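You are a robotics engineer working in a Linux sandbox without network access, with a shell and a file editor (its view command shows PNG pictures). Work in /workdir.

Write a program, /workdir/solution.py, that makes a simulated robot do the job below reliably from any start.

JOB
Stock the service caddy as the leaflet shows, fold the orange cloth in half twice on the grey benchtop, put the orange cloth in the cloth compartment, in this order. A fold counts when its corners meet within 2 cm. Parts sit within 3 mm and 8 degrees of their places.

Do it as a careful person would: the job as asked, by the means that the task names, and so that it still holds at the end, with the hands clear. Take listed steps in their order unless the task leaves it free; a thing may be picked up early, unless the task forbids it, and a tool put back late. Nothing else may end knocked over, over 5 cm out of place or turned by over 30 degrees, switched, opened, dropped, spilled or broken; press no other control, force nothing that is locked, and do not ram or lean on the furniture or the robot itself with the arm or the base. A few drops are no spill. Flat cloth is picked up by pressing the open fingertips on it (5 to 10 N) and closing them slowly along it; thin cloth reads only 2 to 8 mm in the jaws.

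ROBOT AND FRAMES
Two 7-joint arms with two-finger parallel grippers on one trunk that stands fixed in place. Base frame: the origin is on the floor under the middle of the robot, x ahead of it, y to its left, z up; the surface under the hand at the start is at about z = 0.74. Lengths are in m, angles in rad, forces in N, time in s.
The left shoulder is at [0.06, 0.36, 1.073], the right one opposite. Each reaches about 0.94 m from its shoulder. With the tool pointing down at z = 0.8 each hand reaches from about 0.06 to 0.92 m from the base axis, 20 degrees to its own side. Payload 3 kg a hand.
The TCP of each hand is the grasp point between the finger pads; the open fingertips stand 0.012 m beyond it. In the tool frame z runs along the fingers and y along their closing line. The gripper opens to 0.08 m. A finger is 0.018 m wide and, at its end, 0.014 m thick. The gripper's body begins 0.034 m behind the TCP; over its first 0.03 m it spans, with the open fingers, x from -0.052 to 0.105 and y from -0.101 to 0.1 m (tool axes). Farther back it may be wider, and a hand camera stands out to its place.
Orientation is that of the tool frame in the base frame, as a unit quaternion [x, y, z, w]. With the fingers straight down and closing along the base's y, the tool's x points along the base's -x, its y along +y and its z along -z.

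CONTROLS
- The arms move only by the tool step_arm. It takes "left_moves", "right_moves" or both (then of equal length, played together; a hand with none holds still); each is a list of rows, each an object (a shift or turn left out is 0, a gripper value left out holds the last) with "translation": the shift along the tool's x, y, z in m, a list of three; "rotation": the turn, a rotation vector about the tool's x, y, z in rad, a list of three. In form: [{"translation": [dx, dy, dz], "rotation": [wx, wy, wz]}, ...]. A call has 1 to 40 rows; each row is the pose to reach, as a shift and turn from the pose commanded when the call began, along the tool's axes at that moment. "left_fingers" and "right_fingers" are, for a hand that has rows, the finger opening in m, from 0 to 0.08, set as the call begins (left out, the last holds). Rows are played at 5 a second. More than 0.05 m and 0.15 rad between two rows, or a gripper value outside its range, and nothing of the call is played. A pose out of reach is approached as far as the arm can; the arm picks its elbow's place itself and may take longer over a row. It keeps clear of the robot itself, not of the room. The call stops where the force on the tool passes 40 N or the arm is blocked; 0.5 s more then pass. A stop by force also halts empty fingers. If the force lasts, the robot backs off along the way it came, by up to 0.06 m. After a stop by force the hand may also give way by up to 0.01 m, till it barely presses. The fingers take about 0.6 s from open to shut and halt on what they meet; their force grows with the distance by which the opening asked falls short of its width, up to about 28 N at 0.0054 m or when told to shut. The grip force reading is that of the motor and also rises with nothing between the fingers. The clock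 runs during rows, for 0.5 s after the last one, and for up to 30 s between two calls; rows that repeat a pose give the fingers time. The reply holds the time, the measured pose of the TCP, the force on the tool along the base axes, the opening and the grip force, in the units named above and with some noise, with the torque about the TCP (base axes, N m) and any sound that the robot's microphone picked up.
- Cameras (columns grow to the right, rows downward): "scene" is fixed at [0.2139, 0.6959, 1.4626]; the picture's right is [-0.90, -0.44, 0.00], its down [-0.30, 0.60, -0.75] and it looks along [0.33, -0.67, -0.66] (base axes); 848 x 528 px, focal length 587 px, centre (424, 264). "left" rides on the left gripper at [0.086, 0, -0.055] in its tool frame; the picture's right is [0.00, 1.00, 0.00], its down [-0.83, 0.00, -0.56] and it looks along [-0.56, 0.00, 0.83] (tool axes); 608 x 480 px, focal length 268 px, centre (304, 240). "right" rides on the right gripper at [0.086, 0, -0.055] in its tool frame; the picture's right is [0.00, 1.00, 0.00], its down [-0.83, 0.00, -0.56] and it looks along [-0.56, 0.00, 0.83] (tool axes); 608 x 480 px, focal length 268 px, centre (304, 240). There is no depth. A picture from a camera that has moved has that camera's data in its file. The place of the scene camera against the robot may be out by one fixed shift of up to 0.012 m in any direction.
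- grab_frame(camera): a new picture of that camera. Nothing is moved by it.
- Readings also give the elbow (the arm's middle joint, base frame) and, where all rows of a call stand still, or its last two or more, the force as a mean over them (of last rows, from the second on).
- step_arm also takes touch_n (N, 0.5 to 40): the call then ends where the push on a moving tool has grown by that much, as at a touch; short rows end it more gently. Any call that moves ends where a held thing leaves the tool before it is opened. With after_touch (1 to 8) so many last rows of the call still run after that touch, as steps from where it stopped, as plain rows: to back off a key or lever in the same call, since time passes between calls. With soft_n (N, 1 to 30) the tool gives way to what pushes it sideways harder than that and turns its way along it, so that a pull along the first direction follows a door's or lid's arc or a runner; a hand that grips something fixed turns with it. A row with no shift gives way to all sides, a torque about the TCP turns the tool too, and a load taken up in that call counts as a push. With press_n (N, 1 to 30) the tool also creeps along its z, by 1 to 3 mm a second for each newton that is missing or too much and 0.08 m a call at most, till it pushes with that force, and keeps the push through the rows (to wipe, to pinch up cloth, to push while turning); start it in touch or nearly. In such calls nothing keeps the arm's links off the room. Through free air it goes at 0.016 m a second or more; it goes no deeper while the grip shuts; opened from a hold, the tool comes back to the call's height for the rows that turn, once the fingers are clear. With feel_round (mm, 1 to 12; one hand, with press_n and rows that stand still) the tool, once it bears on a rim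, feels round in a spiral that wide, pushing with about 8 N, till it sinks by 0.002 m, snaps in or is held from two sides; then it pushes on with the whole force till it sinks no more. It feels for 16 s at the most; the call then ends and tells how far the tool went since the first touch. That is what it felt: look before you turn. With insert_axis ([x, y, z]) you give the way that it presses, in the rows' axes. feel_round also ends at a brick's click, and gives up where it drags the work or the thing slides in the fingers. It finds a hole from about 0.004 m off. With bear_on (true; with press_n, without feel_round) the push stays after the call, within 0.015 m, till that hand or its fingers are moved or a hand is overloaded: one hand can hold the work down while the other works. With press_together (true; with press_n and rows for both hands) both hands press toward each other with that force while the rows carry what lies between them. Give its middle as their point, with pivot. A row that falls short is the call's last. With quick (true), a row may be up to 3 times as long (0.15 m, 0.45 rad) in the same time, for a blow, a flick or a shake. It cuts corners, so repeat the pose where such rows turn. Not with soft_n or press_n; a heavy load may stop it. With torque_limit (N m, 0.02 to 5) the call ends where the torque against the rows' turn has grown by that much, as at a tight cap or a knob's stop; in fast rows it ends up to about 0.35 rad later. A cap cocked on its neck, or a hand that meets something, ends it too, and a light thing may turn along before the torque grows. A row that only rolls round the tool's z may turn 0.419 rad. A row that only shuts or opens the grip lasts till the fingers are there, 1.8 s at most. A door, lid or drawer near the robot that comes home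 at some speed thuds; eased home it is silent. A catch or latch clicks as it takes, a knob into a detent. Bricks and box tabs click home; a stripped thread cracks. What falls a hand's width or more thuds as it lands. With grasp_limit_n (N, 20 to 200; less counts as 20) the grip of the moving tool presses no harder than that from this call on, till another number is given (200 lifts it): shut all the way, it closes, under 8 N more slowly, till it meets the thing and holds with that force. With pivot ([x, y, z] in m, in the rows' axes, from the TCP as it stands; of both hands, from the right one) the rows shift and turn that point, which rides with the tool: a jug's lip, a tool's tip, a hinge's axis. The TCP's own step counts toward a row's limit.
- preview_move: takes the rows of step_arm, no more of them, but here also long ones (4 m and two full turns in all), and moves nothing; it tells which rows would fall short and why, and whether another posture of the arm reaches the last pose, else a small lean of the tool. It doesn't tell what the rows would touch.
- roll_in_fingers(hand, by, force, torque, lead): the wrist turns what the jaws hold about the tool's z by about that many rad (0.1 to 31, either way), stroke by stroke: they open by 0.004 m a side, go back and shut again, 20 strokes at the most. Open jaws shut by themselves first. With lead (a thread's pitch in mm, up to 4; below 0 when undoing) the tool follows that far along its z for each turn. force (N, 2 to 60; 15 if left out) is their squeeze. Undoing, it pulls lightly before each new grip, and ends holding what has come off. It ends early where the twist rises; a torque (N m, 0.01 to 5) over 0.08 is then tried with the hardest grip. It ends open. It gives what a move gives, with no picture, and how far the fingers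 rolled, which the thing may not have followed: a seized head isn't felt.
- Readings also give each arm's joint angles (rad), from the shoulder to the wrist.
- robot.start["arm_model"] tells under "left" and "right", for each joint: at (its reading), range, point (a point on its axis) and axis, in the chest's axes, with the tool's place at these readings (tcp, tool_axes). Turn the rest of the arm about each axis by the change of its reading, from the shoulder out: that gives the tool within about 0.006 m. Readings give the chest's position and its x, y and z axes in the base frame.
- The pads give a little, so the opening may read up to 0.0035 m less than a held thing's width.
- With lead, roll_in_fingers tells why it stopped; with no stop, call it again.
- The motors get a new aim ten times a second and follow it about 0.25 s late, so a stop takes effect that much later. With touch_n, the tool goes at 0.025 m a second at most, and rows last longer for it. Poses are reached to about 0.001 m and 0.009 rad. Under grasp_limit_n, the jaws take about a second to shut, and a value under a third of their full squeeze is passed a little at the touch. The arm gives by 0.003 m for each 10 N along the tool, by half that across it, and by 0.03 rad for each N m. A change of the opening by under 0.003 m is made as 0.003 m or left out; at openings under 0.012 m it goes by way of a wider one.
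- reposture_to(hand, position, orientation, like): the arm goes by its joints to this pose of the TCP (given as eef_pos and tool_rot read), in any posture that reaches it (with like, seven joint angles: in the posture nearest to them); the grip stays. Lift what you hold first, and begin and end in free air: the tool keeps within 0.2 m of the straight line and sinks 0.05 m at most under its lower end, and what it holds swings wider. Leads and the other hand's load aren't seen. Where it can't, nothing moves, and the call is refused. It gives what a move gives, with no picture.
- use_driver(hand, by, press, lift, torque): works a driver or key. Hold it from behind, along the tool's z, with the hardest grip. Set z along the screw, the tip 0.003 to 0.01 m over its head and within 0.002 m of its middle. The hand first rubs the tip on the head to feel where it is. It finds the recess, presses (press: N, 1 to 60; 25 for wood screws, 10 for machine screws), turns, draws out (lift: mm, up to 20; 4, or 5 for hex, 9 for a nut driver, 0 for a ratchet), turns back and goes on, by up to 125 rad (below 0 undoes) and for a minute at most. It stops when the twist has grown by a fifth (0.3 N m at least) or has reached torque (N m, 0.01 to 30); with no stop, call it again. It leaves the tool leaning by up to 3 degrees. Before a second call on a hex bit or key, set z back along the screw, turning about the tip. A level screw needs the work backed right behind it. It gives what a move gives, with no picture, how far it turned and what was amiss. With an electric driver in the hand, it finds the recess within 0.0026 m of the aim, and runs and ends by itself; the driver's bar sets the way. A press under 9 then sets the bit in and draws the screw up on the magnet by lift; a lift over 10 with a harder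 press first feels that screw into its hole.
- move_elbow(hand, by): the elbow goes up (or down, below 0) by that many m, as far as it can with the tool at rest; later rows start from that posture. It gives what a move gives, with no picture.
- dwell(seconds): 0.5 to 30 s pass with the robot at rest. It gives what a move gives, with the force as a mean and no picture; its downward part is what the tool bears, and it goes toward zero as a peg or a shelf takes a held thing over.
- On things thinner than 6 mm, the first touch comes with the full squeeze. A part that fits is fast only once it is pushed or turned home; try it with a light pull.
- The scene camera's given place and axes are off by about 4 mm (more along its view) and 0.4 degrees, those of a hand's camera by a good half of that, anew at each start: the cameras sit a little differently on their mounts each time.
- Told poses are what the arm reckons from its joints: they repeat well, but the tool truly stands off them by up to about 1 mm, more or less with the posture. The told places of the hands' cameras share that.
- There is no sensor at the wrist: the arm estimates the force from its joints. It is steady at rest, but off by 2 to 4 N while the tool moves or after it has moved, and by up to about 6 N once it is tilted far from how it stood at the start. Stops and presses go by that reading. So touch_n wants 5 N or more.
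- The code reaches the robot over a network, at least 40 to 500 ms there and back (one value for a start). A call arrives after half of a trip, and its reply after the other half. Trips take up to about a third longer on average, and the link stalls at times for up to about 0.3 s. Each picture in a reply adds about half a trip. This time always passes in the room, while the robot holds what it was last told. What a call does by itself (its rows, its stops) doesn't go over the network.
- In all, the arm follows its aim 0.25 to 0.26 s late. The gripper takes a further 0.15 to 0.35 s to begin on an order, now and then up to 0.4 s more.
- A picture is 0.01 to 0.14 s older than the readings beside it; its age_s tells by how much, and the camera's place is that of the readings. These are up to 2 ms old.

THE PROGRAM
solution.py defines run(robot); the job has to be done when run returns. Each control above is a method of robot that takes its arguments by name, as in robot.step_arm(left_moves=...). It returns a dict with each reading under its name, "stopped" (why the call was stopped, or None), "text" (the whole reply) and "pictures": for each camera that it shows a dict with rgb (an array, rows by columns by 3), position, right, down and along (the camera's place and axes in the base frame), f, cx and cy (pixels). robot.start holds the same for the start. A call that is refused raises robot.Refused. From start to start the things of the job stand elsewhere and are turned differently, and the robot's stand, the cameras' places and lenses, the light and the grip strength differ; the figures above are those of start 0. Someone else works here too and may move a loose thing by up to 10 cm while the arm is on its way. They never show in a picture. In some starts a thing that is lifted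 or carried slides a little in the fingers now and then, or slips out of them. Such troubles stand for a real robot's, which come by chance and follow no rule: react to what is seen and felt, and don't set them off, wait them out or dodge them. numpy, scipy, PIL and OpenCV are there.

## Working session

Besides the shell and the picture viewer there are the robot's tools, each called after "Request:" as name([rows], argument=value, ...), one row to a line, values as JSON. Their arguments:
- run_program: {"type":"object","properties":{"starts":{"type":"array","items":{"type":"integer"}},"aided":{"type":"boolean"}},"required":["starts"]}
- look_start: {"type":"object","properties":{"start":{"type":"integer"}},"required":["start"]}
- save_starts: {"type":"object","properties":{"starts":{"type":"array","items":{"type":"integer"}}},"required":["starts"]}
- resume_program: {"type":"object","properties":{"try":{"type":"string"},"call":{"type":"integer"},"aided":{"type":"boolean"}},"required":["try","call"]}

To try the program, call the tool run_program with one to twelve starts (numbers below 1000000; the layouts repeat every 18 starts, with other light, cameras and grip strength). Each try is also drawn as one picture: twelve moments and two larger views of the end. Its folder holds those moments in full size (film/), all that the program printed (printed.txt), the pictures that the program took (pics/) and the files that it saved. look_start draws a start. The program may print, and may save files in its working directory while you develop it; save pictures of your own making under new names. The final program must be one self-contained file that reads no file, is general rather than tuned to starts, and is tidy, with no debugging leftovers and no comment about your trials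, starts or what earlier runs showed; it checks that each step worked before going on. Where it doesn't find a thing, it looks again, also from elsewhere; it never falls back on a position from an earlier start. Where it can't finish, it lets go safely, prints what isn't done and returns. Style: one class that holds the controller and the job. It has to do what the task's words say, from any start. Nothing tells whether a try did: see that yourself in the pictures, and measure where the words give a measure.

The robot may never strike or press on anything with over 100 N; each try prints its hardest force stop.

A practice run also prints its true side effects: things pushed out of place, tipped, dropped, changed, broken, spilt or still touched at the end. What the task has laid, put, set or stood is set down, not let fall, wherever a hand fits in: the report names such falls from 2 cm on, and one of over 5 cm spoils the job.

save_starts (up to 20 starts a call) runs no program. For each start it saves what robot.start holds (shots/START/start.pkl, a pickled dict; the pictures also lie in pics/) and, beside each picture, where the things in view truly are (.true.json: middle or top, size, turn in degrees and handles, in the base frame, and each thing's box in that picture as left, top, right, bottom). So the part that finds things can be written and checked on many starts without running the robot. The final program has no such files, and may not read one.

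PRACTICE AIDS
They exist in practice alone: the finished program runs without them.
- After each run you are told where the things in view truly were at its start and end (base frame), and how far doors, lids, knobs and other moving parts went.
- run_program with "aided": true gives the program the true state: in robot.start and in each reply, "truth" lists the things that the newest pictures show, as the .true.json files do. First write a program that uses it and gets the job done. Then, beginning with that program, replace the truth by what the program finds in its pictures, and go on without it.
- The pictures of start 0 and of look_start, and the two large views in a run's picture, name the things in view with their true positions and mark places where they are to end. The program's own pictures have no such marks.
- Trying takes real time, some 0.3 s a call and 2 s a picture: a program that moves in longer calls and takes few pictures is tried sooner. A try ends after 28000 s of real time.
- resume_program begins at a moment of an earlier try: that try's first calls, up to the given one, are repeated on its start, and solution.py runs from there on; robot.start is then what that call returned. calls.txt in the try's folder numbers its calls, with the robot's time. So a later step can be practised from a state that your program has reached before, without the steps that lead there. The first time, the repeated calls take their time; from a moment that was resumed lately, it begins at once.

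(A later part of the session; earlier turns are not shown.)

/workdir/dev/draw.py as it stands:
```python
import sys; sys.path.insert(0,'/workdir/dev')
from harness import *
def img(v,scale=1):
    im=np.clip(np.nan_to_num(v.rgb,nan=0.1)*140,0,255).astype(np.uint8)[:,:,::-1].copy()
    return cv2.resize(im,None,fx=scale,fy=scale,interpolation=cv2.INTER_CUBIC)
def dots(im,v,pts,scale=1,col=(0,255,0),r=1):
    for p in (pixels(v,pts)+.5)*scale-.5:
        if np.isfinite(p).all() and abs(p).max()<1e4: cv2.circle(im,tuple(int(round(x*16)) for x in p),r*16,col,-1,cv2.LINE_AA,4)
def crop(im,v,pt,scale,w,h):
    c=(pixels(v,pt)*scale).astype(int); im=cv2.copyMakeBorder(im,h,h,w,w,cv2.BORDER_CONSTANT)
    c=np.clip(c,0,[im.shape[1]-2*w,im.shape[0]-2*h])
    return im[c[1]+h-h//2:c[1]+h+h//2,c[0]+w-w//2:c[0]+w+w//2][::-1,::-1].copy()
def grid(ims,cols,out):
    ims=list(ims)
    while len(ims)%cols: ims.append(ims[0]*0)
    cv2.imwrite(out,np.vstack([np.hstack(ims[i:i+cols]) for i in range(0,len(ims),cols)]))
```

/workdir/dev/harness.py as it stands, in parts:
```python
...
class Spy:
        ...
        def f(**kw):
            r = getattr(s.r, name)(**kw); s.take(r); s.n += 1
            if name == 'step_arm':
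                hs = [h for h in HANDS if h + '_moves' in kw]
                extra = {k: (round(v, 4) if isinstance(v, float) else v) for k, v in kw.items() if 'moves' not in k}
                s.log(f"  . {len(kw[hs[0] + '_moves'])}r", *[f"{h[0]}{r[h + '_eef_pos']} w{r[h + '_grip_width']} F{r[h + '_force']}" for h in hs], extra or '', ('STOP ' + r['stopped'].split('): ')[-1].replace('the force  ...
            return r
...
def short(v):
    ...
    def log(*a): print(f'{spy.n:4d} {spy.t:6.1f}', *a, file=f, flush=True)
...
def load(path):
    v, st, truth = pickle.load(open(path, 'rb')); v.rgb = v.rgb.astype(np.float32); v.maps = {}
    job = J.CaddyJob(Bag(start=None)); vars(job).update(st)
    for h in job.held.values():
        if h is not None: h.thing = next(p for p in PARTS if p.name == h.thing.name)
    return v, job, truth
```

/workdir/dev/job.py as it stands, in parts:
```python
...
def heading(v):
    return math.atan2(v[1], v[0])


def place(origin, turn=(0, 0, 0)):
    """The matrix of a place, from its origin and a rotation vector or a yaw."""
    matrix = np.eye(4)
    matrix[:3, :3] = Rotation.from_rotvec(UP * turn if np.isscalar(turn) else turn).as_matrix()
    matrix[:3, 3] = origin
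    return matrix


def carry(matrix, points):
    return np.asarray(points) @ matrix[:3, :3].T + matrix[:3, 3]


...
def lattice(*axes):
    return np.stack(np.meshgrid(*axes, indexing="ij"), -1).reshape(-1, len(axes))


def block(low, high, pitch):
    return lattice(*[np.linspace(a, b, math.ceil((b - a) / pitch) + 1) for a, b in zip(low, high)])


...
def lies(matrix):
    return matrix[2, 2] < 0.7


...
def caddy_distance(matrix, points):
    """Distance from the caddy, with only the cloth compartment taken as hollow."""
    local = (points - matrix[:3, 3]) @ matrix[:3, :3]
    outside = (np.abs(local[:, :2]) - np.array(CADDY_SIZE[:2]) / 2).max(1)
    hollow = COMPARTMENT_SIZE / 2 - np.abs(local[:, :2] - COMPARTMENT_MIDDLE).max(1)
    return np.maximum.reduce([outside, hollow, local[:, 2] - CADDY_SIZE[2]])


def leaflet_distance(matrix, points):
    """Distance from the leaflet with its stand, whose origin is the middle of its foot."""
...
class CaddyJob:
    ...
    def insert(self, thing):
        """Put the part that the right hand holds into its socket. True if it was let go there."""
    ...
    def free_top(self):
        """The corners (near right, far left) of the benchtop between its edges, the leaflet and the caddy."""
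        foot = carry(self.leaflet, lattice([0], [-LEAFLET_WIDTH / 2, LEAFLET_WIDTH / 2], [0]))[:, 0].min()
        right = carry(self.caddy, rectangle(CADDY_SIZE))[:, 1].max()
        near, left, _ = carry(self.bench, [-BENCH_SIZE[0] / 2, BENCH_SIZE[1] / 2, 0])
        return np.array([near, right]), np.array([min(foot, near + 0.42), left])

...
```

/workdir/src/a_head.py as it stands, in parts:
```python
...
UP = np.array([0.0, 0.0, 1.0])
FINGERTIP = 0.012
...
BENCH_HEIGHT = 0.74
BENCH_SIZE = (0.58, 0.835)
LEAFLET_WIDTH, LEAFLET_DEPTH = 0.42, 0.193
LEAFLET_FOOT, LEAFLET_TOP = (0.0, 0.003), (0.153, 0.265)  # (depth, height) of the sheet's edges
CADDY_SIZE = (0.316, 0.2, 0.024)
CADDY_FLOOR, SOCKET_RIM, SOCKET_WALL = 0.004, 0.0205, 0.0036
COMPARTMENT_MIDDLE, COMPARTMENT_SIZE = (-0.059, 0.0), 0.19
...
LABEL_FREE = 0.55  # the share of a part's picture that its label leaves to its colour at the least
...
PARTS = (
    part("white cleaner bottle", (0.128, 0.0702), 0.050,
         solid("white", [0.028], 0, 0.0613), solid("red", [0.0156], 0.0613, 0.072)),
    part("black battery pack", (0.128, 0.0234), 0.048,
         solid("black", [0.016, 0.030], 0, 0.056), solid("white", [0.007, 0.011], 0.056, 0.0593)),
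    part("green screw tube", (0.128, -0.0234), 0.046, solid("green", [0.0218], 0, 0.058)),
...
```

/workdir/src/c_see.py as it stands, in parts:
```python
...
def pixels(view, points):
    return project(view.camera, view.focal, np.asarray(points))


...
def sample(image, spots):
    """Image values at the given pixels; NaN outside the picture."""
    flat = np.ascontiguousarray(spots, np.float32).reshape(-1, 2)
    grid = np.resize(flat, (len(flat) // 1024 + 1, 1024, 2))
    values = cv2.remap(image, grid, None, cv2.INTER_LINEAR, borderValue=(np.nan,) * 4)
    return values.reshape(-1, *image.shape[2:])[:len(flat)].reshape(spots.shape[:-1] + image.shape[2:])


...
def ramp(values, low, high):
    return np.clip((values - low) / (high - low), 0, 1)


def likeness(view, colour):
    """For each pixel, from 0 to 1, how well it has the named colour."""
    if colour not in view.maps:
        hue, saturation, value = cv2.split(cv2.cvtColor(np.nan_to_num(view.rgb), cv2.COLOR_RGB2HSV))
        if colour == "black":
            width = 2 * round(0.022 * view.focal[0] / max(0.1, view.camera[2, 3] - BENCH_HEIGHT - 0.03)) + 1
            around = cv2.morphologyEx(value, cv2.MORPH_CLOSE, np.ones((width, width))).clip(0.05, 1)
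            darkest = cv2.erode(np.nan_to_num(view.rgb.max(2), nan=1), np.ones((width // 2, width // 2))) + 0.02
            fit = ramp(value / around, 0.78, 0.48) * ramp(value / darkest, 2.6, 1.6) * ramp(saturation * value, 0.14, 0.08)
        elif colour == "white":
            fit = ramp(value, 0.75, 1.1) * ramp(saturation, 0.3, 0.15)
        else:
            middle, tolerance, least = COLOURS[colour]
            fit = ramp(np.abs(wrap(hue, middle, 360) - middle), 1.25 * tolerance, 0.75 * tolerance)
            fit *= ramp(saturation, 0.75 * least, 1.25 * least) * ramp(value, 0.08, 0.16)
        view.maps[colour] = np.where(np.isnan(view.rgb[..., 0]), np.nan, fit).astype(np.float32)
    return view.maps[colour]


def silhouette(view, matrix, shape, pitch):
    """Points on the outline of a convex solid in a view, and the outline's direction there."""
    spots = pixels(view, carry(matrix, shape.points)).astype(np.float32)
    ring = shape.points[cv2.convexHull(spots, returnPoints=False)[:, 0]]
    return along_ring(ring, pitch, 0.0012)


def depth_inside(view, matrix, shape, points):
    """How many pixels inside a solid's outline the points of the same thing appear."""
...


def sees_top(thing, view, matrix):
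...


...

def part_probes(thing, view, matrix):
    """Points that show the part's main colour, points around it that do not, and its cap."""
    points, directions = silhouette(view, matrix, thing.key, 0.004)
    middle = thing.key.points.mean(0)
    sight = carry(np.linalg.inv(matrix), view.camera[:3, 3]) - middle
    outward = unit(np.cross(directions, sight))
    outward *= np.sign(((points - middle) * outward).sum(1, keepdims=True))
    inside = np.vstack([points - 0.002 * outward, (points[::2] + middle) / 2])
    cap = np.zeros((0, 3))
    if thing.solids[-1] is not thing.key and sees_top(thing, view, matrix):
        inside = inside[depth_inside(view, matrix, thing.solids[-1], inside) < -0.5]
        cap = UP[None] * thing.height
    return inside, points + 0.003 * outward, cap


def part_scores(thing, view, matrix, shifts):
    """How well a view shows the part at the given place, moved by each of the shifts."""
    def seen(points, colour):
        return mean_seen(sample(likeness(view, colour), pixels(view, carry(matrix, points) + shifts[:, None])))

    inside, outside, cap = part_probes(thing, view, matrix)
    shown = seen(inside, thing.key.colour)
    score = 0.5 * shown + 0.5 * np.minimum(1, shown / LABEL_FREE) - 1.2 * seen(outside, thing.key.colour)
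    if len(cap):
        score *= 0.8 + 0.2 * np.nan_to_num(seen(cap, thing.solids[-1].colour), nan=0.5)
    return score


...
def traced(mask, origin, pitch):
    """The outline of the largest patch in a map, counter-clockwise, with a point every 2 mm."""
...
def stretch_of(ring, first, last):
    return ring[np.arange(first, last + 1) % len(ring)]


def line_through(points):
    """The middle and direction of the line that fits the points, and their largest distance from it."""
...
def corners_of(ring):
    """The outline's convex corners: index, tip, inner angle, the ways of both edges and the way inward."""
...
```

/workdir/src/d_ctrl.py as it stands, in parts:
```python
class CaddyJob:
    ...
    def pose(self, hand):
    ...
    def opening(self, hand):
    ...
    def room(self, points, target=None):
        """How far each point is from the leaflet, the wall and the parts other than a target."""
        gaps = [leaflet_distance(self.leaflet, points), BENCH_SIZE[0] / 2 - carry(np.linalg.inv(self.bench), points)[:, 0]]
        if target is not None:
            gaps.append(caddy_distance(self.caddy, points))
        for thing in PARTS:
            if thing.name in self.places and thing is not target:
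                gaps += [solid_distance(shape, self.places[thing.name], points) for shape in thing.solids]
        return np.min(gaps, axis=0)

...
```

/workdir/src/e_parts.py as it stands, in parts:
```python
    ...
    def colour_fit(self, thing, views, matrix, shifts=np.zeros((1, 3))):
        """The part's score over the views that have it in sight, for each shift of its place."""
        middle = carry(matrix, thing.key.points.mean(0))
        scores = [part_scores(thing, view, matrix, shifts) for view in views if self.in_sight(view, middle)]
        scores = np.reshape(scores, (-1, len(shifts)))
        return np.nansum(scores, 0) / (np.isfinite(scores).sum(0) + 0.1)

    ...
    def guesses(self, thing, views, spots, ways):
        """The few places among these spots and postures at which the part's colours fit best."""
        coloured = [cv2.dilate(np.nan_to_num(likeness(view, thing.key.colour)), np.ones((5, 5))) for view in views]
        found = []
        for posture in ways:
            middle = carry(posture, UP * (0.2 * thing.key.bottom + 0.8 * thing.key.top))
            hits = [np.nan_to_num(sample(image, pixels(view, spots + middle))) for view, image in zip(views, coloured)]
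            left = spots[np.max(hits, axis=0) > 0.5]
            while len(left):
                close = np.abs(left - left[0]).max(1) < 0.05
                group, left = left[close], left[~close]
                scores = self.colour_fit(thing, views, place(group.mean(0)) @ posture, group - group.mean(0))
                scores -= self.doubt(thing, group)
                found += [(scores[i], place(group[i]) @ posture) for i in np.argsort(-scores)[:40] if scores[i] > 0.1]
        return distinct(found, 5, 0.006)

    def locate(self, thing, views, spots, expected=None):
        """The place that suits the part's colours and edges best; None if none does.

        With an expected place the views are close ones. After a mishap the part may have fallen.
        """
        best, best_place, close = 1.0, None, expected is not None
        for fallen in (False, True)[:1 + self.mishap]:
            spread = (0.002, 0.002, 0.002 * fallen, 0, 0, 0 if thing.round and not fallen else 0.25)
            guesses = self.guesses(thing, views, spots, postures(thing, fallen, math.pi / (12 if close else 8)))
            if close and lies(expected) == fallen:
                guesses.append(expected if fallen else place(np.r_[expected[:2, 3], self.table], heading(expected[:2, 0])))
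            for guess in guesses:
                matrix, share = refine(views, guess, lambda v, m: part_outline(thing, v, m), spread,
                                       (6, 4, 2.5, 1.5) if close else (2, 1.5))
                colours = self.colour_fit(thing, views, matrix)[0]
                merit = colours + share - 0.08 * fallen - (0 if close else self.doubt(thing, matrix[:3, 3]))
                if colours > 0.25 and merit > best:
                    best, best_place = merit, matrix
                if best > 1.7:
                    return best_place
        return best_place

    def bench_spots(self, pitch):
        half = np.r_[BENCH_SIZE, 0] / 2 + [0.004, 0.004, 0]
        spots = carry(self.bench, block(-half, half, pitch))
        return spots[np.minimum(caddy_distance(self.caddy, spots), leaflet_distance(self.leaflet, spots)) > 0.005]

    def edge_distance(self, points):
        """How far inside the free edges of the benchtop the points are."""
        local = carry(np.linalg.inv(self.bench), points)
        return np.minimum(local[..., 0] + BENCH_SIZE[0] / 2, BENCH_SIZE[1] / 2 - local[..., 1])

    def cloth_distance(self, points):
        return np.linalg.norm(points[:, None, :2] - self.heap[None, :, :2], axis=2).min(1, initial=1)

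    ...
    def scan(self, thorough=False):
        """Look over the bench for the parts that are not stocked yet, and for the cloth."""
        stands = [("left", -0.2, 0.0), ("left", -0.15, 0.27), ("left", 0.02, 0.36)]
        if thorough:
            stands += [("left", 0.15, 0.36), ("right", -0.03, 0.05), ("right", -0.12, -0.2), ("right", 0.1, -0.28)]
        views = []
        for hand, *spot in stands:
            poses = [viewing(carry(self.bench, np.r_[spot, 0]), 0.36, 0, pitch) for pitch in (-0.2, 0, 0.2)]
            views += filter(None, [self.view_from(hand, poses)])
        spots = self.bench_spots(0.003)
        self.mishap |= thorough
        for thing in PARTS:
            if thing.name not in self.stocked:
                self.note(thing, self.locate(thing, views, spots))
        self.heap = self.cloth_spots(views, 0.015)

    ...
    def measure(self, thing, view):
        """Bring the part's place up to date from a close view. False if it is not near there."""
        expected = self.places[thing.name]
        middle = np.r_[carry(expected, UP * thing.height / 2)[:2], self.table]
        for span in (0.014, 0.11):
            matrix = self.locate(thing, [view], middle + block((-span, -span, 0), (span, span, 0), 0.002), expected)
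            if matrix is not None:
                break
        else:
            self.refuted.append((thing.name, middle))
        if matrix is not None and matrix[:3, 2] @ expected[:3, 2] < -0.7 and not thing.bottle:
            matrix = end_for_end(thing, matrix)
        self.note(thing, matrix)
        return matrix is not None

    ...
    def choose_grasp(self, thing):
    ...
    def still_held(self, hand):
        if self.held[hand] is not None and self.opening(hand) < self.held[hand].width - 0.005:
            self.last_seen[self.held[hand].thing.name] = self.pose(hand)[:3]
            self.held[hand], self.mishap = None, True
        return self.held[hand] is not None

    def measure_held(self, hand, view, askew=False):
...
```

View /tmp/a.png

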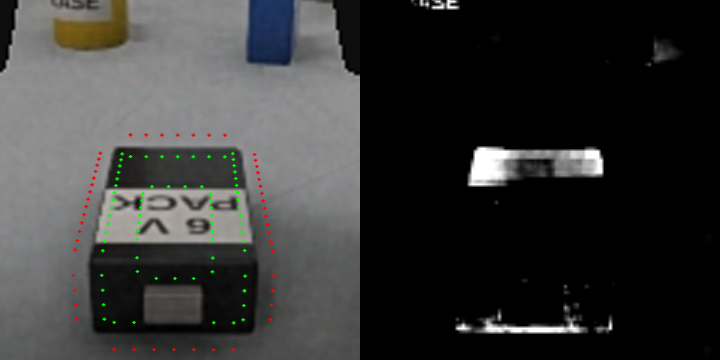

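```bash
cd /workdir; for s in 9 13 14 15 17 7 6 2; do grep -h "find_bench" runs/013_start$s/log.txt | tail -1| sed 's/.*->//' | cut -c1-70; done; cat > /tmp/t.py <<'E'
import sys; sys.path.insert(0,'/workdir/dev')
from draw import *
import glob
fs=[f for f in sorted(glob.glob('runs/013_start9/views/*.pkl')) if 45<int(f[-8:-4])<62]; print([f[-8:-4] for f in fs])
L=[load(f) for f in fs]; th=PARTS[0]; job=L[5][1]; T=L[-1][2]; print(T[th.name], T['grey benchtop'])
c=np.array(T[th.name]['centre'])
grid([crop(img(v,2),v,c,2,200,200) for v,_,_ in L[:9]],9,'/tmp/a.png')
v,job,T=load('runs/013_start9/views/0149.pkl'); th=PARTS[7]; print(short(job.places[th.name]),short(job.leaflet),short(job.bench),T[th.name],T['service caddy leaflet'])
E
python /tmp/t.py; awk '$1>=38 && $1<=60' runs/013_start9/log.txt | grep -v "  \. "| cut -c1-220
```

```text
 ([[ 0.6371 -0.126   0.74  ] yaw -0.4 tilt 0.0], 0.6156)  
 ([[ 0.6914 -0.0778  0.74  ] yaw 0.2 tilt 0.0], 0.7954)  
 ([[ 0.5418 -0.173   0.74  ] yaw 0.0 tilt 0.0], 0.8658)  
 ([[ 0.5435 -0.0725  0.74  ] yaw 0.1 tilt 0.0], 0.8852)  
 ([[ 0.6917 -0.0717  0.74  ] yaw 0.2 tilt 0.0], 0.8428)  
 ([[ 0.5899 -0.0728  0.74  ] yaw -0.2 tilt 0.0], 0.7422)  
 ([[ 0.6411 -0.1244  0.74  ] yaw 0.2 tilt 0.0], 0.7553)  
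 ([[ 0.5416 -0.1261  0.74  ] yaw 0.0 tilt 0.0], 0.8537)  
['0047', '0049', '0051', '0053', '0056', '0058', '0060']
{'name': 'white cleaner bottle', 'centre': [0.701, -0.209, 0.754], 'size': [0.028, 0.028, 0.072], 'yaw': -92.0, 'tilt': 90, 'foot_top_z': [0.735, 0.773]} {'name': 'grey benchtop', 'top': [0.642, -0.125, 0.74], 'size': [0.82, 0.565], 'yaw': -90.0}
[[0.8698 0.2419 0.7406] yaw 26.0 tilt 0.0] [[ 0.738  -0.0173  0.7406] yaw -0.3 tilt 0.0] [[ 0.6371 -0.126   0.7406] yaw -0.4 tilt 0.0] {'name': 'red horn box', 'centre': [0.87, 0.243, 0.761], 'size': [0.028, 0.024, 0.042], 'yaw': 116.0, 'tilt': 0, 'foot_top_z': [0.74, 0.782]} {'name': 'service caddy leaflet', 'centre': [0.837, -0.016, 0.873], 'size': [0.42, 0.193, 0.265], 'yaw': -90.0, 'tilt': 0, 'foot_top_z': [0.74, 1.005]}
  38   79.8 insert white -> False  
  38   79.8 >> scan
  45   94.2 scan -> None {'black': '1', 'green': '2', 'brown': '0', 'yellow': '1', 'purple': '0', 'blue': '1', 'red': '1'} cpu 8.3
  45   94.2 >> scan
  60  131.6 scan -> None {'black': '1', 'green': '1', 'brown': '1', 'yellow': '1', 'purple': '1', 'blue': '1', 'red': '1'} cpu 23.7
  60  131.6 >> stock black
  60  131.6 >> pick black
  60  131.6 choose_grasp black -> {hand=left pose=[0.6395, 0.1772, 0.7886, -0.4439, -0.0, 0.0] opening=0.0313 width=0.0153 cost=1.5651 slant=0 inserts=False}  
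```

View /tmp/a.png

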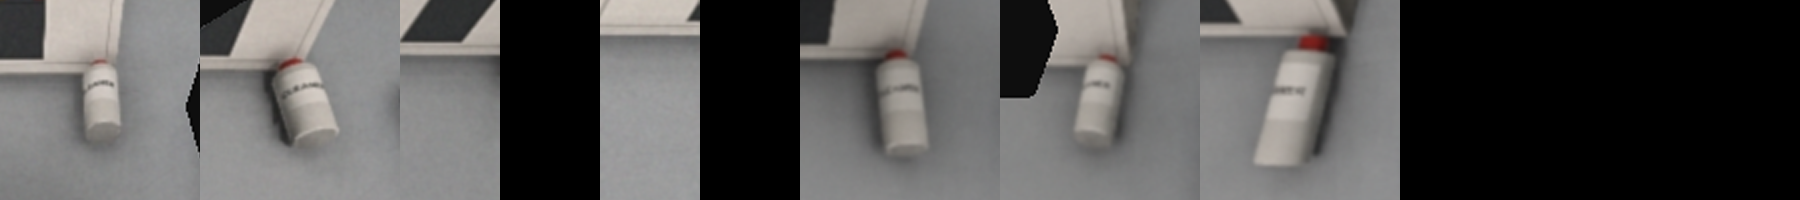

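```bash
cd /workdir; cat > /tmp/t.py <<'E'
import sys; sys.path.insert(0,'/workdir/dev')
from draw import *
import glob
th=PARTS[0]; ims=[]
fs=['runs/013_start9/views/%s.pkl'%n for n in ('0047','0053','0058')]
for r in ('013_start14','013_start2','013_start7','013_start17','013_start6','013_start15','013_start13'):
    fs.append([f for f in sorted(glob.glob(f'runs/{r}/views/*.pkl')) if int(f[-8:-4])>25][1])
for f in fs:
    v,job,T=load(f); c=np.array(T[th.name]['centre']) if 'start9' not in f else np.array([.701,-.209,.754])
    w=np.log((v.rgb[...,0]+.05)/(v.rgb[...,2]+.05)); 
    a=crop(img(v,2),v,c,2,170,170)
    W=cv2.resize(cv2.cvtColor(np.clip(np.nan_to_num(128+w*900),0,255).astype(np.uint8),cv2.COLOR_GRAY2BGR),None,fx=2,fy=2)
    ims.append(np.vstack([a,crop(W,v,c,2,170,170)]))
    p=pixels(v,c+np.array([[0,0,0],[-.01,0,-.01],[-.05,0.02,.74-c[2]]])); print(f[5:],sample(v.rgb,p).round(2).tolist())
grid(ims,10,'/tmp/a.png')
E
python /tmp/t.py
```

```text
013_start9/views/0047.pkl [[1.3899999856948853, 1.340000033378601, 1.2799999713897705], [1.309999942779541, 1.2599999904632568, 1.2000000476837158], [0.9599999785423279, 0.9700000286102295, 0.9599999785423279]]
013_start9/views/0053.pkl [[nan, nan, nan], [nan, nan, nan], [nan, nan, nan]]
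013_start9/views/0058.pkl [[1.2699999809265137, 1.2300000190734863, 1.1799999475479126], [1.100000023841858, 1.059999942779541, 1.0099999904632568], [0.9200000166893005, 0.9200000166893005, 0.9200000166893005]]
013_start14/views/0028.pkl [[0.9700000286102295, 0.9200000166893005, 0.8799999952316284], [0.8999999761581421, 0.8799999952316284, 0.8500000238418579], [0.9399999976158142, 0.949999988079071, 0.9599999785423279]]
013_start2/views/0028.pkl [[1.0399999618530273, 1.0099999904632568, 0.9599999785423279], [0.8799999952316284, 0.8600000143051147, 0.8100000023841858], [0.8199999928474426, 0.6499999761581421, 0.18000000715255737]]
013_start7/views/0028.pkl [[1.159999966621399, 1.1200000047683716, 1.0700000524520874], [1.0399999618530273, 1.0, 0.9599999785423279], [0.7200000286102295, 0.8100000023841858, 0.75]]
013_start17/views/0028.pkl [[0.9700000286102295, 0.949999988079071, 0.8999999761581421], [0.8899999856948853, 0.8700000047683716, 0.8299999833106995], [0.9100000262260437, 0.9200000166893005, 0.9100000262260437]]
013_start6/views/0028.pkl [[1.2000000476837158, 1.159999966621399, 1.1100000143051147], [1.1699999570846558, 1.1200000047683716, 1.0700000524520874], [1.0800000429153442, 1.0800000429153442, 1.0800000429153442]]
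013_start15/views/0028.pkl [[1.059999942779541, 0.8700000047683716, 0.8399999737739563], [1.2300000190734863, 1.190000057220459, 1.149999976158142], [1.2300000190734863, 1.2100000381469727, 1.2100000381469727]]
013_start13/views/0029.pkl [[1.159999966621399, 1.0299999713897705, 1.0], [1.1399999856948853, 1.090000033378601, 1.0399999618530273], [1.090000033378601, 1.0700000524520874, 1.0800000429153442]]
```

View /tmp/a.png

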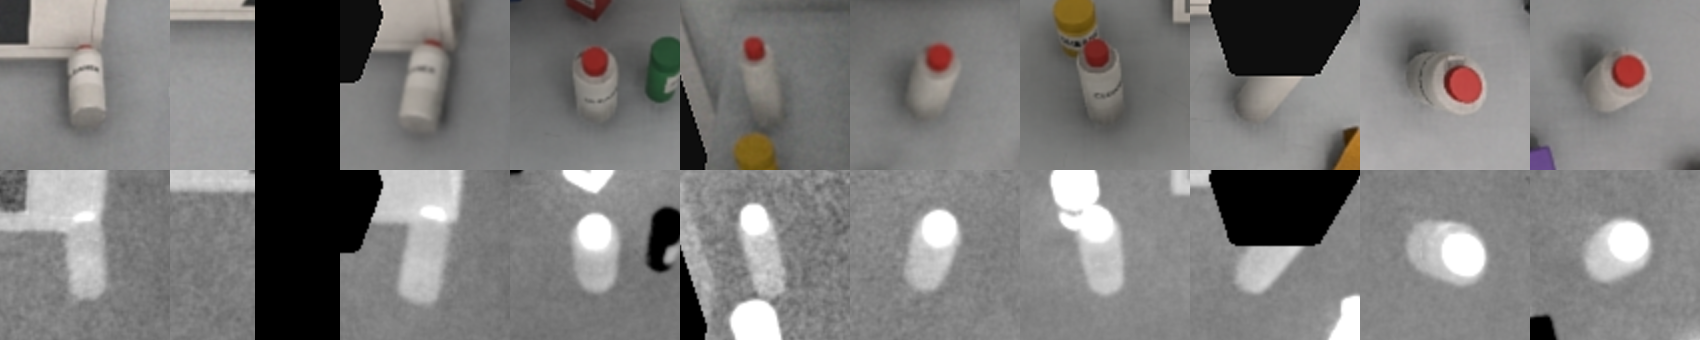

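```bash
cd /workdir
python - <<'E'
import re
def sub(path, a, b, n=1):
    s=open(path).read(); assert s.count(a)>=1, a; open(path,'w').write(s.replace(a,b) if n==0 else s.replace(a,b,n))
c='src/c_see.py'
sub(c,'''            fit = ramp(value, 0.75, 1.1) * ramp(saturation, 0.3, 0.15)
''','''            red, _, blue = cv2.split(np.nan_to_num(view.rgb) + 0.05)
            fit = ramp(red / blue, 1.025, 1.055) * ramp(saturation, 0.3, 0.15) * ramp(value, 0.4, 0.6)
''')
sub(c,'''def part_probes(thing, view, matrix):
    """Points that show the part's main colour, points around it that do not, and its cap."""
    points, directions = silhouette(view, matrix, thing.key, 0.004)
    middle = thing.key.points.mean(0)
''','''def telling(thing, matrix):
    """The solid by whose colour a part is known: a fallen bottle may hide its cap."""
    return thing.body if lies(matrix) else thing.key


def part_probes(thing, view, matrix):
    """Points that show the part's main colour, points around it that do not, and its cap."""
    key, top = telling(thing, matrix), thing.solids[-1]
    points, directions = silhouette(view, matrix, key, 0.004)
    middle = key.points.mean(0)
''')
sub(c,'''    cap = np.zeros((0, 3))
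    if thing.solids[-1] is not thing.key and sees_top(thing, view, matrix):
        inside = inside[depth_inside(view, matrix, thing.solids[-1], inside) < -0.5]
        cap = UP[None] * thing.height
    return inside, points + 0.003 * outward, cap
''','''    cap = UP[None] * (top.bottom + 3 * top.top) / 4
    if top is not key and sees_top(thing, view, matrix):
        inside = inside[depth_inside(view, matrix, top, inside) < -0.5]
    elif top is key or depth_inside(view, matrix, key, cap)[0] > -1:
        cap = cap[:0]
    return inside, points + 0.003 * outward, cap
''')
sub(c,'''    shown = seen(inside, thing.key.colour)
    score = 0.5 * shown + 0.5 * np.minimum(1, shown / LABEL_FREE) - 1.2 * seen(outside, thing.key.colour)
''','''    shown, around = [seen(points, telling(thing, matrix).colour) for points in (inside, outside)]
    score = 0.5 * shown + 0.5 * np.minimum(1, shown / LABEL_FREE) - 1.2 * around
''')
e='src/e_parts.py'
sub(e,"middle = carry(matrix, thing.key.points.mean(0))","middle = carry(matrix, telling(thing, matrix).points.mean(0))")
sub(e,'''        coloured = [cv2.dilate(np.nan_to_num(likeness(view, thing.key.colour)), np.ones((5, 5))) for view in views]
        found = []
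        for posture in ways:
            middle = carry(posture, UP * (0.2 * thing.key.bottom + 0.8 * thing.key.top))
''','''        key = telling(thing, ways[0])
        coloured = [cv2.dilate(np.nan_to_num(likeness(view, key.colour)), np.ones((5, 5))) for view in views]
        found = []
        for posture in ways:
            middle = carry(posture, UP * (0.2 * key.bottom + 0.8 * key.top))
''')
sub(e,"guesses.append(expected if fallen else place(np.r_[expected[:2, 3], self.table], heading(expected[:2, 0])))",
      "guesses.append(expected if fallen else place(np.r_[expected[:2, 3], spots[0, 2]], heading(expected[:2, 0])))")
sub(e,"if colours > 0.25 and merit > best:","if colours > (0.1 if close and share > 0.85 else 0.25) and merit > best:")
sub(e,'''        half = np.r_[BENCH_SIZE, 0] / 2 + [0.004, 0.004, 0]
        spots = carry(self.bench, block(-half, half, pitch))
        return spots[np.minimum(caddy_distance(self.caddy, spots), leaflet_distance(self.leaflet, spots)) > 0.005]
''','''        half = np.r_[BENCH_SIZE, 0] / 2 + [0.004, 0.004, 0]
        spots = carry(self.bench, block(-half, half, pitch))
        return spots[np.minimum(caddy_distance(self.caddy, spots), leaflet_distance(self.leaflet, spots)) > 0.005]

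    def on_support(self, spots):
        """The spots at the level of what bears a part there: the bench, the compartment's floor or the rims."""
        local = carry(np.linalg.inv(self.caddy), spots)
        inside = (np.abs(local[:, :2]) < np.array(CADDY_SIZE[:2]) / 2).all(1)
        level = np.where(local[:, 0] < COMPARTMENT_MIDDLE[0] + COMPARTMENT_SIZE / 2, CADDY_FLOOR, SOCKET_RIM)
        return np.c_[spots[:, :2], self.table + inside * level]
''')
sub(e,'''        spots = self.bench_spots(0.003)
        self.mishap |= thorough
''','''        spots = self.bench_spots(0.003)
        if thorough:
            rims = carry(self.caddy, block((0.04, -0.095, 0), (0.155, 0.095, 0), 0.003))
            spots, self.mishap = self.on_support(np.vstack([spots, rims])), True
''')
sub(e,'''        middle = np.r_[carry(expected, UP * thing.height / 2)[:2], self.table]
''','''        middle, = self.on_support(carry(expected, UP[None] * thing.height / 2))
''')
sub(e,'''        if self.held[hand] is not None and self.opening(hand) < self.held[hand].width - 0.005:
            self.last_seen[self.held[hand].thing.name] = self.pose(hand)[:3]
            self.held[hand], self.mishap = None, True
        return self.held[hand] is not None
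''','''        """Whether the hand still has its part, if only by the cap."""
        held = self.held[hand]
        if held is not None and self.opening(hand) < 0.004:
            self.last_seen[held.thing.name] = self.pose(hand)[:3]
            self.held[hand], self.mishap = None, True
        elif held is not None and self.opening(hand) < held.width - 0.005:
            slide = held.thing.body.top + FINGERTIP - np.linalg.inv(held.matrix)[2, 3]
            held.matrix, held.width = held.matrix @ place(-UP * slide), self.opening(hand)
        return self.held[hand] is not None
''')
d='src/d_ctrl.py'
sub(d,"gaps = [leaflet_distance(self.leaflet, points), BENCH_SIZE[0] / 2 - carry(np.linalg.inv(self.bench), points)[:, 0]]",
      "gaps = [leaflet_distance(self.leaflet, points), WALL - carry(np.linalg.inv(self.bench), points)[:, 0]]")
sub('src/a_head.py',"BENCH_SIZE = (0.58, 0.835)\n","BENCH_SIZE = (0.58, 0.835)\nWALL = 0.303  # from the middle of the bench\n")
E
sh dev/build.sh; cat > /tmp/t.py <<'E'
import sys; sys.path.insert(0,'/workdir/dev')
from draw import *
import glob,time
L=[load(f'runs/013_start9/views/{n}.pkl') for n in ('0047','0049','0051','0053','0056','0058','0060')]
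job=L[-1][1]; th=PARTS[0]
for vs in ([l[0] for l in L[:3]],[l[0] for l in L]):
    t=time.time(); m=job.locate(th,vs,job.bench_spots(0.003)); print(short(m),m is not None and (carry(m,UP*.036),m[:3,2]),time.time()-t)
job.places[th.name]=m; print(short(job.choose_grasp(th)))
v,job,T=load('runs/013_start13/views/0076.pkl'); print(job.measure(PARTS[1],v))
v,job,T=load('runs/013_start9/views/0149.pkl'); g=job.choose_grasp(PARTS[7]); print(short(g))
E
python /tmp/t.py; cat dev/ev.py | head -40
```

```text
[[ 0.662  -0.2092  0.754 ] yaw -2.4 tilt 90.0] (array([ 0.698 , -0.2107,  0.754 ]), array([ 0.9991, -0.0426,  0.    ])) 4.591368675231934
[[ 0.6643 -0.2087  0.7549] yaw -2.4 tilt 90.0] (array([ 0.7003, -0.2102,  0.7549]), array([ 0.9991, -0.0416,  0.    ])) 11.254700899124146
{hand=right pose=[0.7143, -0.2108, 0.7579, -0.0416, 0.2, 0.0] opening=0.0440 width=0.0280 cost=2.1945 slant=0 inserts=False}
True
{hand=left pose=[0.8698, 0.2419, 0.7776, 2.0247, -1.0, -0.15] opening=0.0431 width=0.0233 cost=5.5247 slant=0.1500 inserts=False}
"""offline evaluation on saved runs: ev.py what glob"""
import glob,re
from draw import *
what=sys.argv[1]
for run in sorted(sum([glob.glob('runs/'+g) for g in sys.argv[2:]],[])):
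    if not os.path.exists(run+'/log.txt'): continue
    L=[l.split() for l in open(run+'/log.txt')]; L=[l for l in L if len(l)>3 and l[0].isdigit()]
    ns=sorted(int(f[:4]) for f in os.listdir(run+'/views'))
    def last(n,k): return [load(f'{run}/views/{m:04d}.pkl') for m in [m for m in ns if m<=n][-k:]]
    s=int(run.split('start')[1])%18; T0={t['name']:t for t in pickle.load(open(f'shots/{s}/start.pkl','rb')).get('truth',[])}
    out=[]
    for l in L:
        n=int(l[0]); t=time.time()
        if what=='survey' and l[2]=='find_leaflet':
            D=last(n,' '.join(l).count('view')); views=[d[0] for d in D]; job,truth=D[-1][1:]; truth={**T0,**truth}
            job.caddy,cs=job.find_caddy(views[-1],place((.53,-.42,.74)),.2,.15); M,sh=job.find_leaflet(views); B,bs=job.find_bench(views)
            Tl=truth.get('service caddy leaflet'); Tc=truth.get('service caddy')
            out.append(f"caddy {1000*(job.caddy[:2,3]-Tc['centre'][:2]).round(3) if Tc else job.caddy[:2,3]} {cs:.2f} leaf {1000*(carry(M,[.095,0,0])[:2]-Tl['centre'][:2]).round(3) if Tl else M[:2,3]} {sh:.2f} bench {B[:2,3].round(3)} {bs:.2f} {time.time()-t:.1f}s"); break
        if what=='calib' and l[2]=='calibrate':
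            D=last(n,' '.join(l).count('view')); views=[d[0] for d in D]; job,truth=D[-1][1:]
            sh=job.calibrate(l[3],views,l[3]=='right'); out.append(f"{l[3]} {sh:.2f} {(1000*job.mount[l[3]][:3,3]).round(1)} {job.caddy[:3,3]}")
        if what=='measure' and l[2]=='measure':
            v,job,truth=last(n,1)[0]; th=next(p for p in PARTS if p.name.startswith(l[3]))
            if os.environ.get('P') not in (None,l[3]) or th.name not in truth: continue
            job.measure(th,v); m=job.places.get(th.name); T=truth[th.name]
            out.append(f"{l[3][:3]}{n} "+('NONE' if m is None else f"{(1000*(carry(m,UP*th.height/2)[:2]-T['centre'][:2])).round(1)}"+('' if th.round else f"{wrap(np.degrees(heading(m[:2, 0])) + 90 - T['yaw'], 0, 180):.0f}")+f" {job.colour_fit(th,[v],m)[0]:.2f}"))
        if what=='scan' and l[2]=='scan':
            D=last(n,3); views=[d[0] for d in D]; job,truth=D[-1][1:]; truth={**T0,**truth}; spots=job.bench_spots(.003); job.mishap=n>30
            if job.mishap and 'P' in os.environ: job.last_seen[PARTS[1].name]=np.array(truth[PARTS[1].name]['centre'])+[.05,.05,0]
            for th in PARTS:
                if os.environ.get('P') not in (None,th.name.split()[0]): continue
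                m=job.locate(th,views,spots)
                out.append(f'{time.time()-t:.0f}s '+th.name[:3]+' '+('NONE' if m is None else 'L'*int(lies(m))+f"{1000*np.linalg.norm(carry(m,UP*th.height/2)[:2]-truth[th.name]['centre'][:2]):.0f} {job.colour_fit(th,views,m)[0]:.2f}"))
            if not os.environ.get('ALL'): break
    print(run[5:],'; '.join(out))
```

```bash
cd /workdir; cat > /tmp/t.py <<'E'
import sys; sys.path.insert(0,'/workdir/dev')
from draw import *
import glob
rows=[]; ims=[]
for f in sorted(glob.glob('runs/013_start*/cloth/*.pkl')):
    run=f.split('/cloth')[0]; n=int(f[-8:-4])
    if run.endswith(('t2','t13')) and n>180 and n not in (628,640,652,664) or run.endswith('t15') and n>195 or run.endswith('t7') and n>210: continue
    (a,job,_),(b,_,T)=load(f'{run}/views/{n-1:04d}.pkl'),load(f'{run}/views/{n:04d}.pkl'); T=T['orange cloth']
    low,high=job.free_top()
    axes=[np.arange(p,q,.001) for p,q in zip(low-[.06,.24],high+[.16,.05])]; spots=lattice(*axes,[job.table+.001])
    M=[sample(likeness(v,'orange'),pixels(v,spots)).reshape(len(axes[0]),-1) for v in (a,b)]
    ring=traced(np.fmin(*M)>.5,spots[0,:2],.001)
    if ring is None: continue
    X=np.nan_to_num(np.abs(M[0]-M[1])); 
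    V=np.nanmean([sample(v.rgb[...,0].copy(),pixels(v,spots)).reshape(len(axes[0]),-1) for v in (a,b)],0)
    oc=np.array(T['own_corners'])
    for c in corners_of(ring):
        if c.angle>2.2: continue
        i,j=((c.tip-spots[0,:2])/.001).round().astype(int)
        x=X[max(i-25,0):i+26,max(j-25,0):j+26].sum()/50
        d=np.linalg.norm(oc[:,:2]-c.tip,axis=1); k=d.argmin()
        st=max(line_through(stretch_of(ring,c.index+4,c.index+30))[2],line_through(stretch_of(ring,c.index-30,c.index-4))[2])
        rows.append((d[k]<.012,round(np.degrees(c.angle)),x,1000*st,1000*d[k],oc[k,2],run[9:],n))
R=np.array([r[:6] for r in rows],float)
print(len(R),R[:,0].sum())
for lo,hi in ((0,60),(60,78),(78,100),(100,112),(112,130)):
    s=''
    for xl,xh in ((0,1.5),(1.5,2.5),(2.5,4),(4,7),(7,99)):
        m=(R[:,1]>=lo)&(R[:,1]<hi)&(R[:,2]>=xl)&(R[:,2]<xh); s+='%3d/%-3d'%(R[m,0].sum(),m.sum())
    print(lo,hi,s)
m=(R[:,1]>=75)&(R[:,1]<105)
for r in sorted([r for r,k in zip(rows,m) if k],key=lambda r:r[2])[:45]: print('%s a%d x%.1f s%.1f d%.0f %.3f %s %d'%r,end=' | ')
E
python /tmp/t.py 2>/dev/null
```

```text
179 73.0
0 60   4/7    2/3    3/5    4/4    0/2  
60 78   5/9    1/3    2/3    2/6    1/2  
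78 100  17/26  10/19   7/11   2/4    2/10 
100 112   3/12   0/1    2/8    2/8    0/2  
112 130   0/7    1/3    1/7    0/10   2/7  
False a79 x0.0 s3.1 d63 0.753 start14 158 | False a84 x0.0 s1.9 d44 0.742 start14 170 | True a84 x0.0 s1.5 d8 0.762 start14 202 | False a81 x0.0 s1.3 d22 0.689 start14 228 | False a102 x0.0 s3.8 d31 0.741 start14 242 | False a81 x0.0 s6.3 d37 0.746 start15 180 | True a78 x0.0 s1.6 d3 0.748 start17 289 | False a90 x0.0 s5.9 d119 0.740 start9 219 | True a91 x0.0 s2.0 d3 0.746 start14 254 | False a101 x0.1 s4.5 d41 0.774 start9 207 | True a100 x0.1 s1.0 d3 0.741 start6 202 | False a92 x0.3 s5.9 d68 0.748 start6 176 | True a89 x0.4 s0.5 d3 0.741 start14 184 | False a92 x0.7 s9.3 d38 0.785 start9 255 | True a91 x0.8 s8.8 d2 0.742 start6 226 | False a104 x0.9 s9.1 d44 0.742 start6 226 | True a86 x0.9 s7.7 d3 0.742 start6 238 | False a76 x0.9 s3.9 d65 0.741 start7 184 | True a75 x1.0 s8.0 d4 0.741 start13 652 | True a86 x1.0 s2.6 d3 0.741 start6 188 | True a88 x1.1 s1.1 d4 0.741 start13 664 | True a95 x1.1 s8.9 d3 0.742 start9 307 | False a93 x1.1 s0.2 d36 0.746 start9 293 | True a94 x1.1 s2.7 d3 0.741 start13 628 | True a82 x1.1 s6.4 d3 0.741 start6 214 | True a99 x1.2 s1.4 d2 0.741 start17 216 | True a95 x1.2 s1.0 d2 0.742 start6 188 | True a103 x1.2 s2.4 d3 0.741 start6 274 | True a86 x1.3 s8.0 d3 0.743 start7 184 | True a98 x1.3 s8.3 d4 0.741 start6 226 | True a96 x1.4 s1.0 d4 0.741 start14 184 | False a92 x1.4 s1.6 d40 0.747 start9 283 | True a80 x1.5 s2.3 d3 0.741 start9 243 | True a83 x1.5 s1.3 d3 0.741 start9 293 | True a86 x1.5 s0.7 d2 0.741 start14 254 | False a89 x1.6 s4.5 d64 0.770 start7 172 | True a89 x1.7 s5.9 d3 0.741 start2 161 | False a92 x1.8 s4.5 d64 0.741 start6 250 | True a80 x1.8 s5.6 d3 0.742 start14 194 | False a94 x1.8 s0.6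 d58 0.741 start6 202 | True a85 x1.8 s2.2 d2 0.741 start6 214 | True a92 x1.8 s11.9 d4 0.741 start6 250 | False a95 x1.8 s10.5 d85 0.753 start17 275 | False a102 x1.9 s8.3 d34 0.741 start6 214 | True a82 x1.9 s12.0 d3 0.741 start2 173 | 
```

```bash
cd /workdir; grep -h -B2 -A0 "passed its limit" runs/013_start{14,15,17,9}/log.txt | cut -c1-190; echo; grep -h "press_n" runs/013_start{14,15,17,9,6,7}/log.txt | sed -E 's/.*, (0\.[0-9]+)\] w([0-9.e-]+) F\[.*, (-?[0-9.]+)\].*/\1 \2 \3/' | tr '\n' '|'; grep -n "passed its" -r runs/013_start14/*.txt | grep -v log.txt | cut -c1-400 | head -3; sed -n 218,223p runs/013_start14/calls.txt | cut -c1-250
```

```text
 219  452.4   . 5r r[0.4567, -0.3165, 0.7571] w0.0395 F[-0.7, -1.1, 3.8] {'touch_n': 8}  
 220  454.2   . 6r r[0.4556, -0.3165, 0.7522] w0.0395 F[0.3, 0.2, 5.9] {'touch_n': 6}  
 221  455.5   . 7r r[0.4548, -0.3174, 0.7524] w0.007 F[0.3, 0.7, 0.7] {'press_n': 7, 'right_fingers': 0.0} STOP passed its limit at 40 N (the readings are f 
--
 197  435.3   . 5r r[0.4373, -0.195, 0.7571] w0.04 F[-0.2, -0.9, 2.1] {'touch_n': 8}  
 198  437.2   . 5r r[0.4377, -0.1943, 0.7525] w0.04 F[0.0, -1.1, 4.6] {'touch_n': 6}  
 199  438.5   . 7r r[0.4373, -0.1937, 0.7543] w0.0208 F[-0.3, 0.9, 1.6] {'press_n': 7, 'right_fingers': 0.0} STOP passed its limit at 40 N (the readings are f 
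--
 277  658.5   . 5r l[0.576, 0.0971, 0.7572] w0.0403 F[-0.7, 0.2, 1.2] {'touch_n': 8}  
 278  660.5   . 6r l[0.5754, 0.0976, 0.7522] w0.0403 F[-0.9, 1.1, 3.2] {'touch_n': 6}  
 279  661.9   . 7r l[0.5758, 0.0972, 0.7522] w0.0022 F[-1.1, 1.6, 0.0] {'press_n': 7, 'left_fingers': 0.0} STOP passed its limit at 40 N (the readings are f 
--
 260  670.4   . 4r r[0.5383, -0.2576, 0.7579] w0.0403 F[0.0, 1.5, 0.2] {'touch_n': 8}  
 261  672.6   . 6r r[0.5388, -0.2563, 0.7521] w0.0403 F[-0.6, 2.7, 4.2] {'touch_n': 6}  
 262  673.9   . 7r r[0.5393, -0.2557, 0.7519] w0.0021 F[-1.1, 2.0, 2.0] {'press_n': 7, 'right_fingers': 0.0} STOP passed its limit at 40 N (the readings are f 

0.7547 0.0017 3.1|0.7546 0.0028 6.9|0.7534 0.002 3.6|0.7544 0.0 7.1|0.7532 0.0017 3.7|0.7535 0.0 6.0|0.7545 0.0095 7.3|0.7547 0.0022 7.2|0.7524 0.007 0.7|0.7551 0.002 2.7|0.7534 0.002 5.0|0.7551 0.0031 4.2|0.7534 0.0022 7.2|0.7534 0.0031 6.2|0.7534 0.0019 6.8|0.7542 0.0019 8.2|0.7543 0.0208 1.6|0.7536 0.0022 6.8|0.7539 0.0019 6.4|0.754 0.0033 6.8|0.7531 0.0022 8.3|0.7539 0.0 7.9|0.7547 0.0044 7.1|0.7533 0.0041 8.9|0.7542 0.0022 6.2|0.7537 0.0022 7.7|0.7522 0.0022 0.0|0.7551 0.0041 7.2|0.7535 0.0019 6.4|0.7536 0.0015 4.8|0.7536 0.0026 7.3|0.7536 0.0078 7.1|0.7537 0.0029 5.5|0.7533 0.0022 6.2|0.7547 0.0035 7.4|0.7519 0.0021 2.0|0.7542 0.0021 5.4|0.754 0.0022 7.4|0.754 0.0018 7.2|0.7538 0.0 7.1|0.7537 0.0018 8.0|0.7535 0.0021 12.4|0.7539 0.0019 7.2|0.7532 0.0019 7.6|0.7537 0.003 5.9|0.7534 0.0012 5.7|0.7538 0.0018 6.0|0.7538 0.0023 7.0|0.7544 0.0035 7.3|0.7546 0.0074 7.1|0.7551 0.0064 6.1|0.7538 0.009 5.3|0.7536 0.0035 6.0|0.7538 0.0025 6.0|0.7537 0.0039 7.3|0.7538 0.002 10.1|0.7526 0.002 8.1|0.7535 0.0027 7.1|218 450.7 s step_arm
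219 452.4 s step_arm
220 454.2 s step_arm
221 455.5 s step_arm
222 458.3 s step_arm
223 459.1 s step_arm
```

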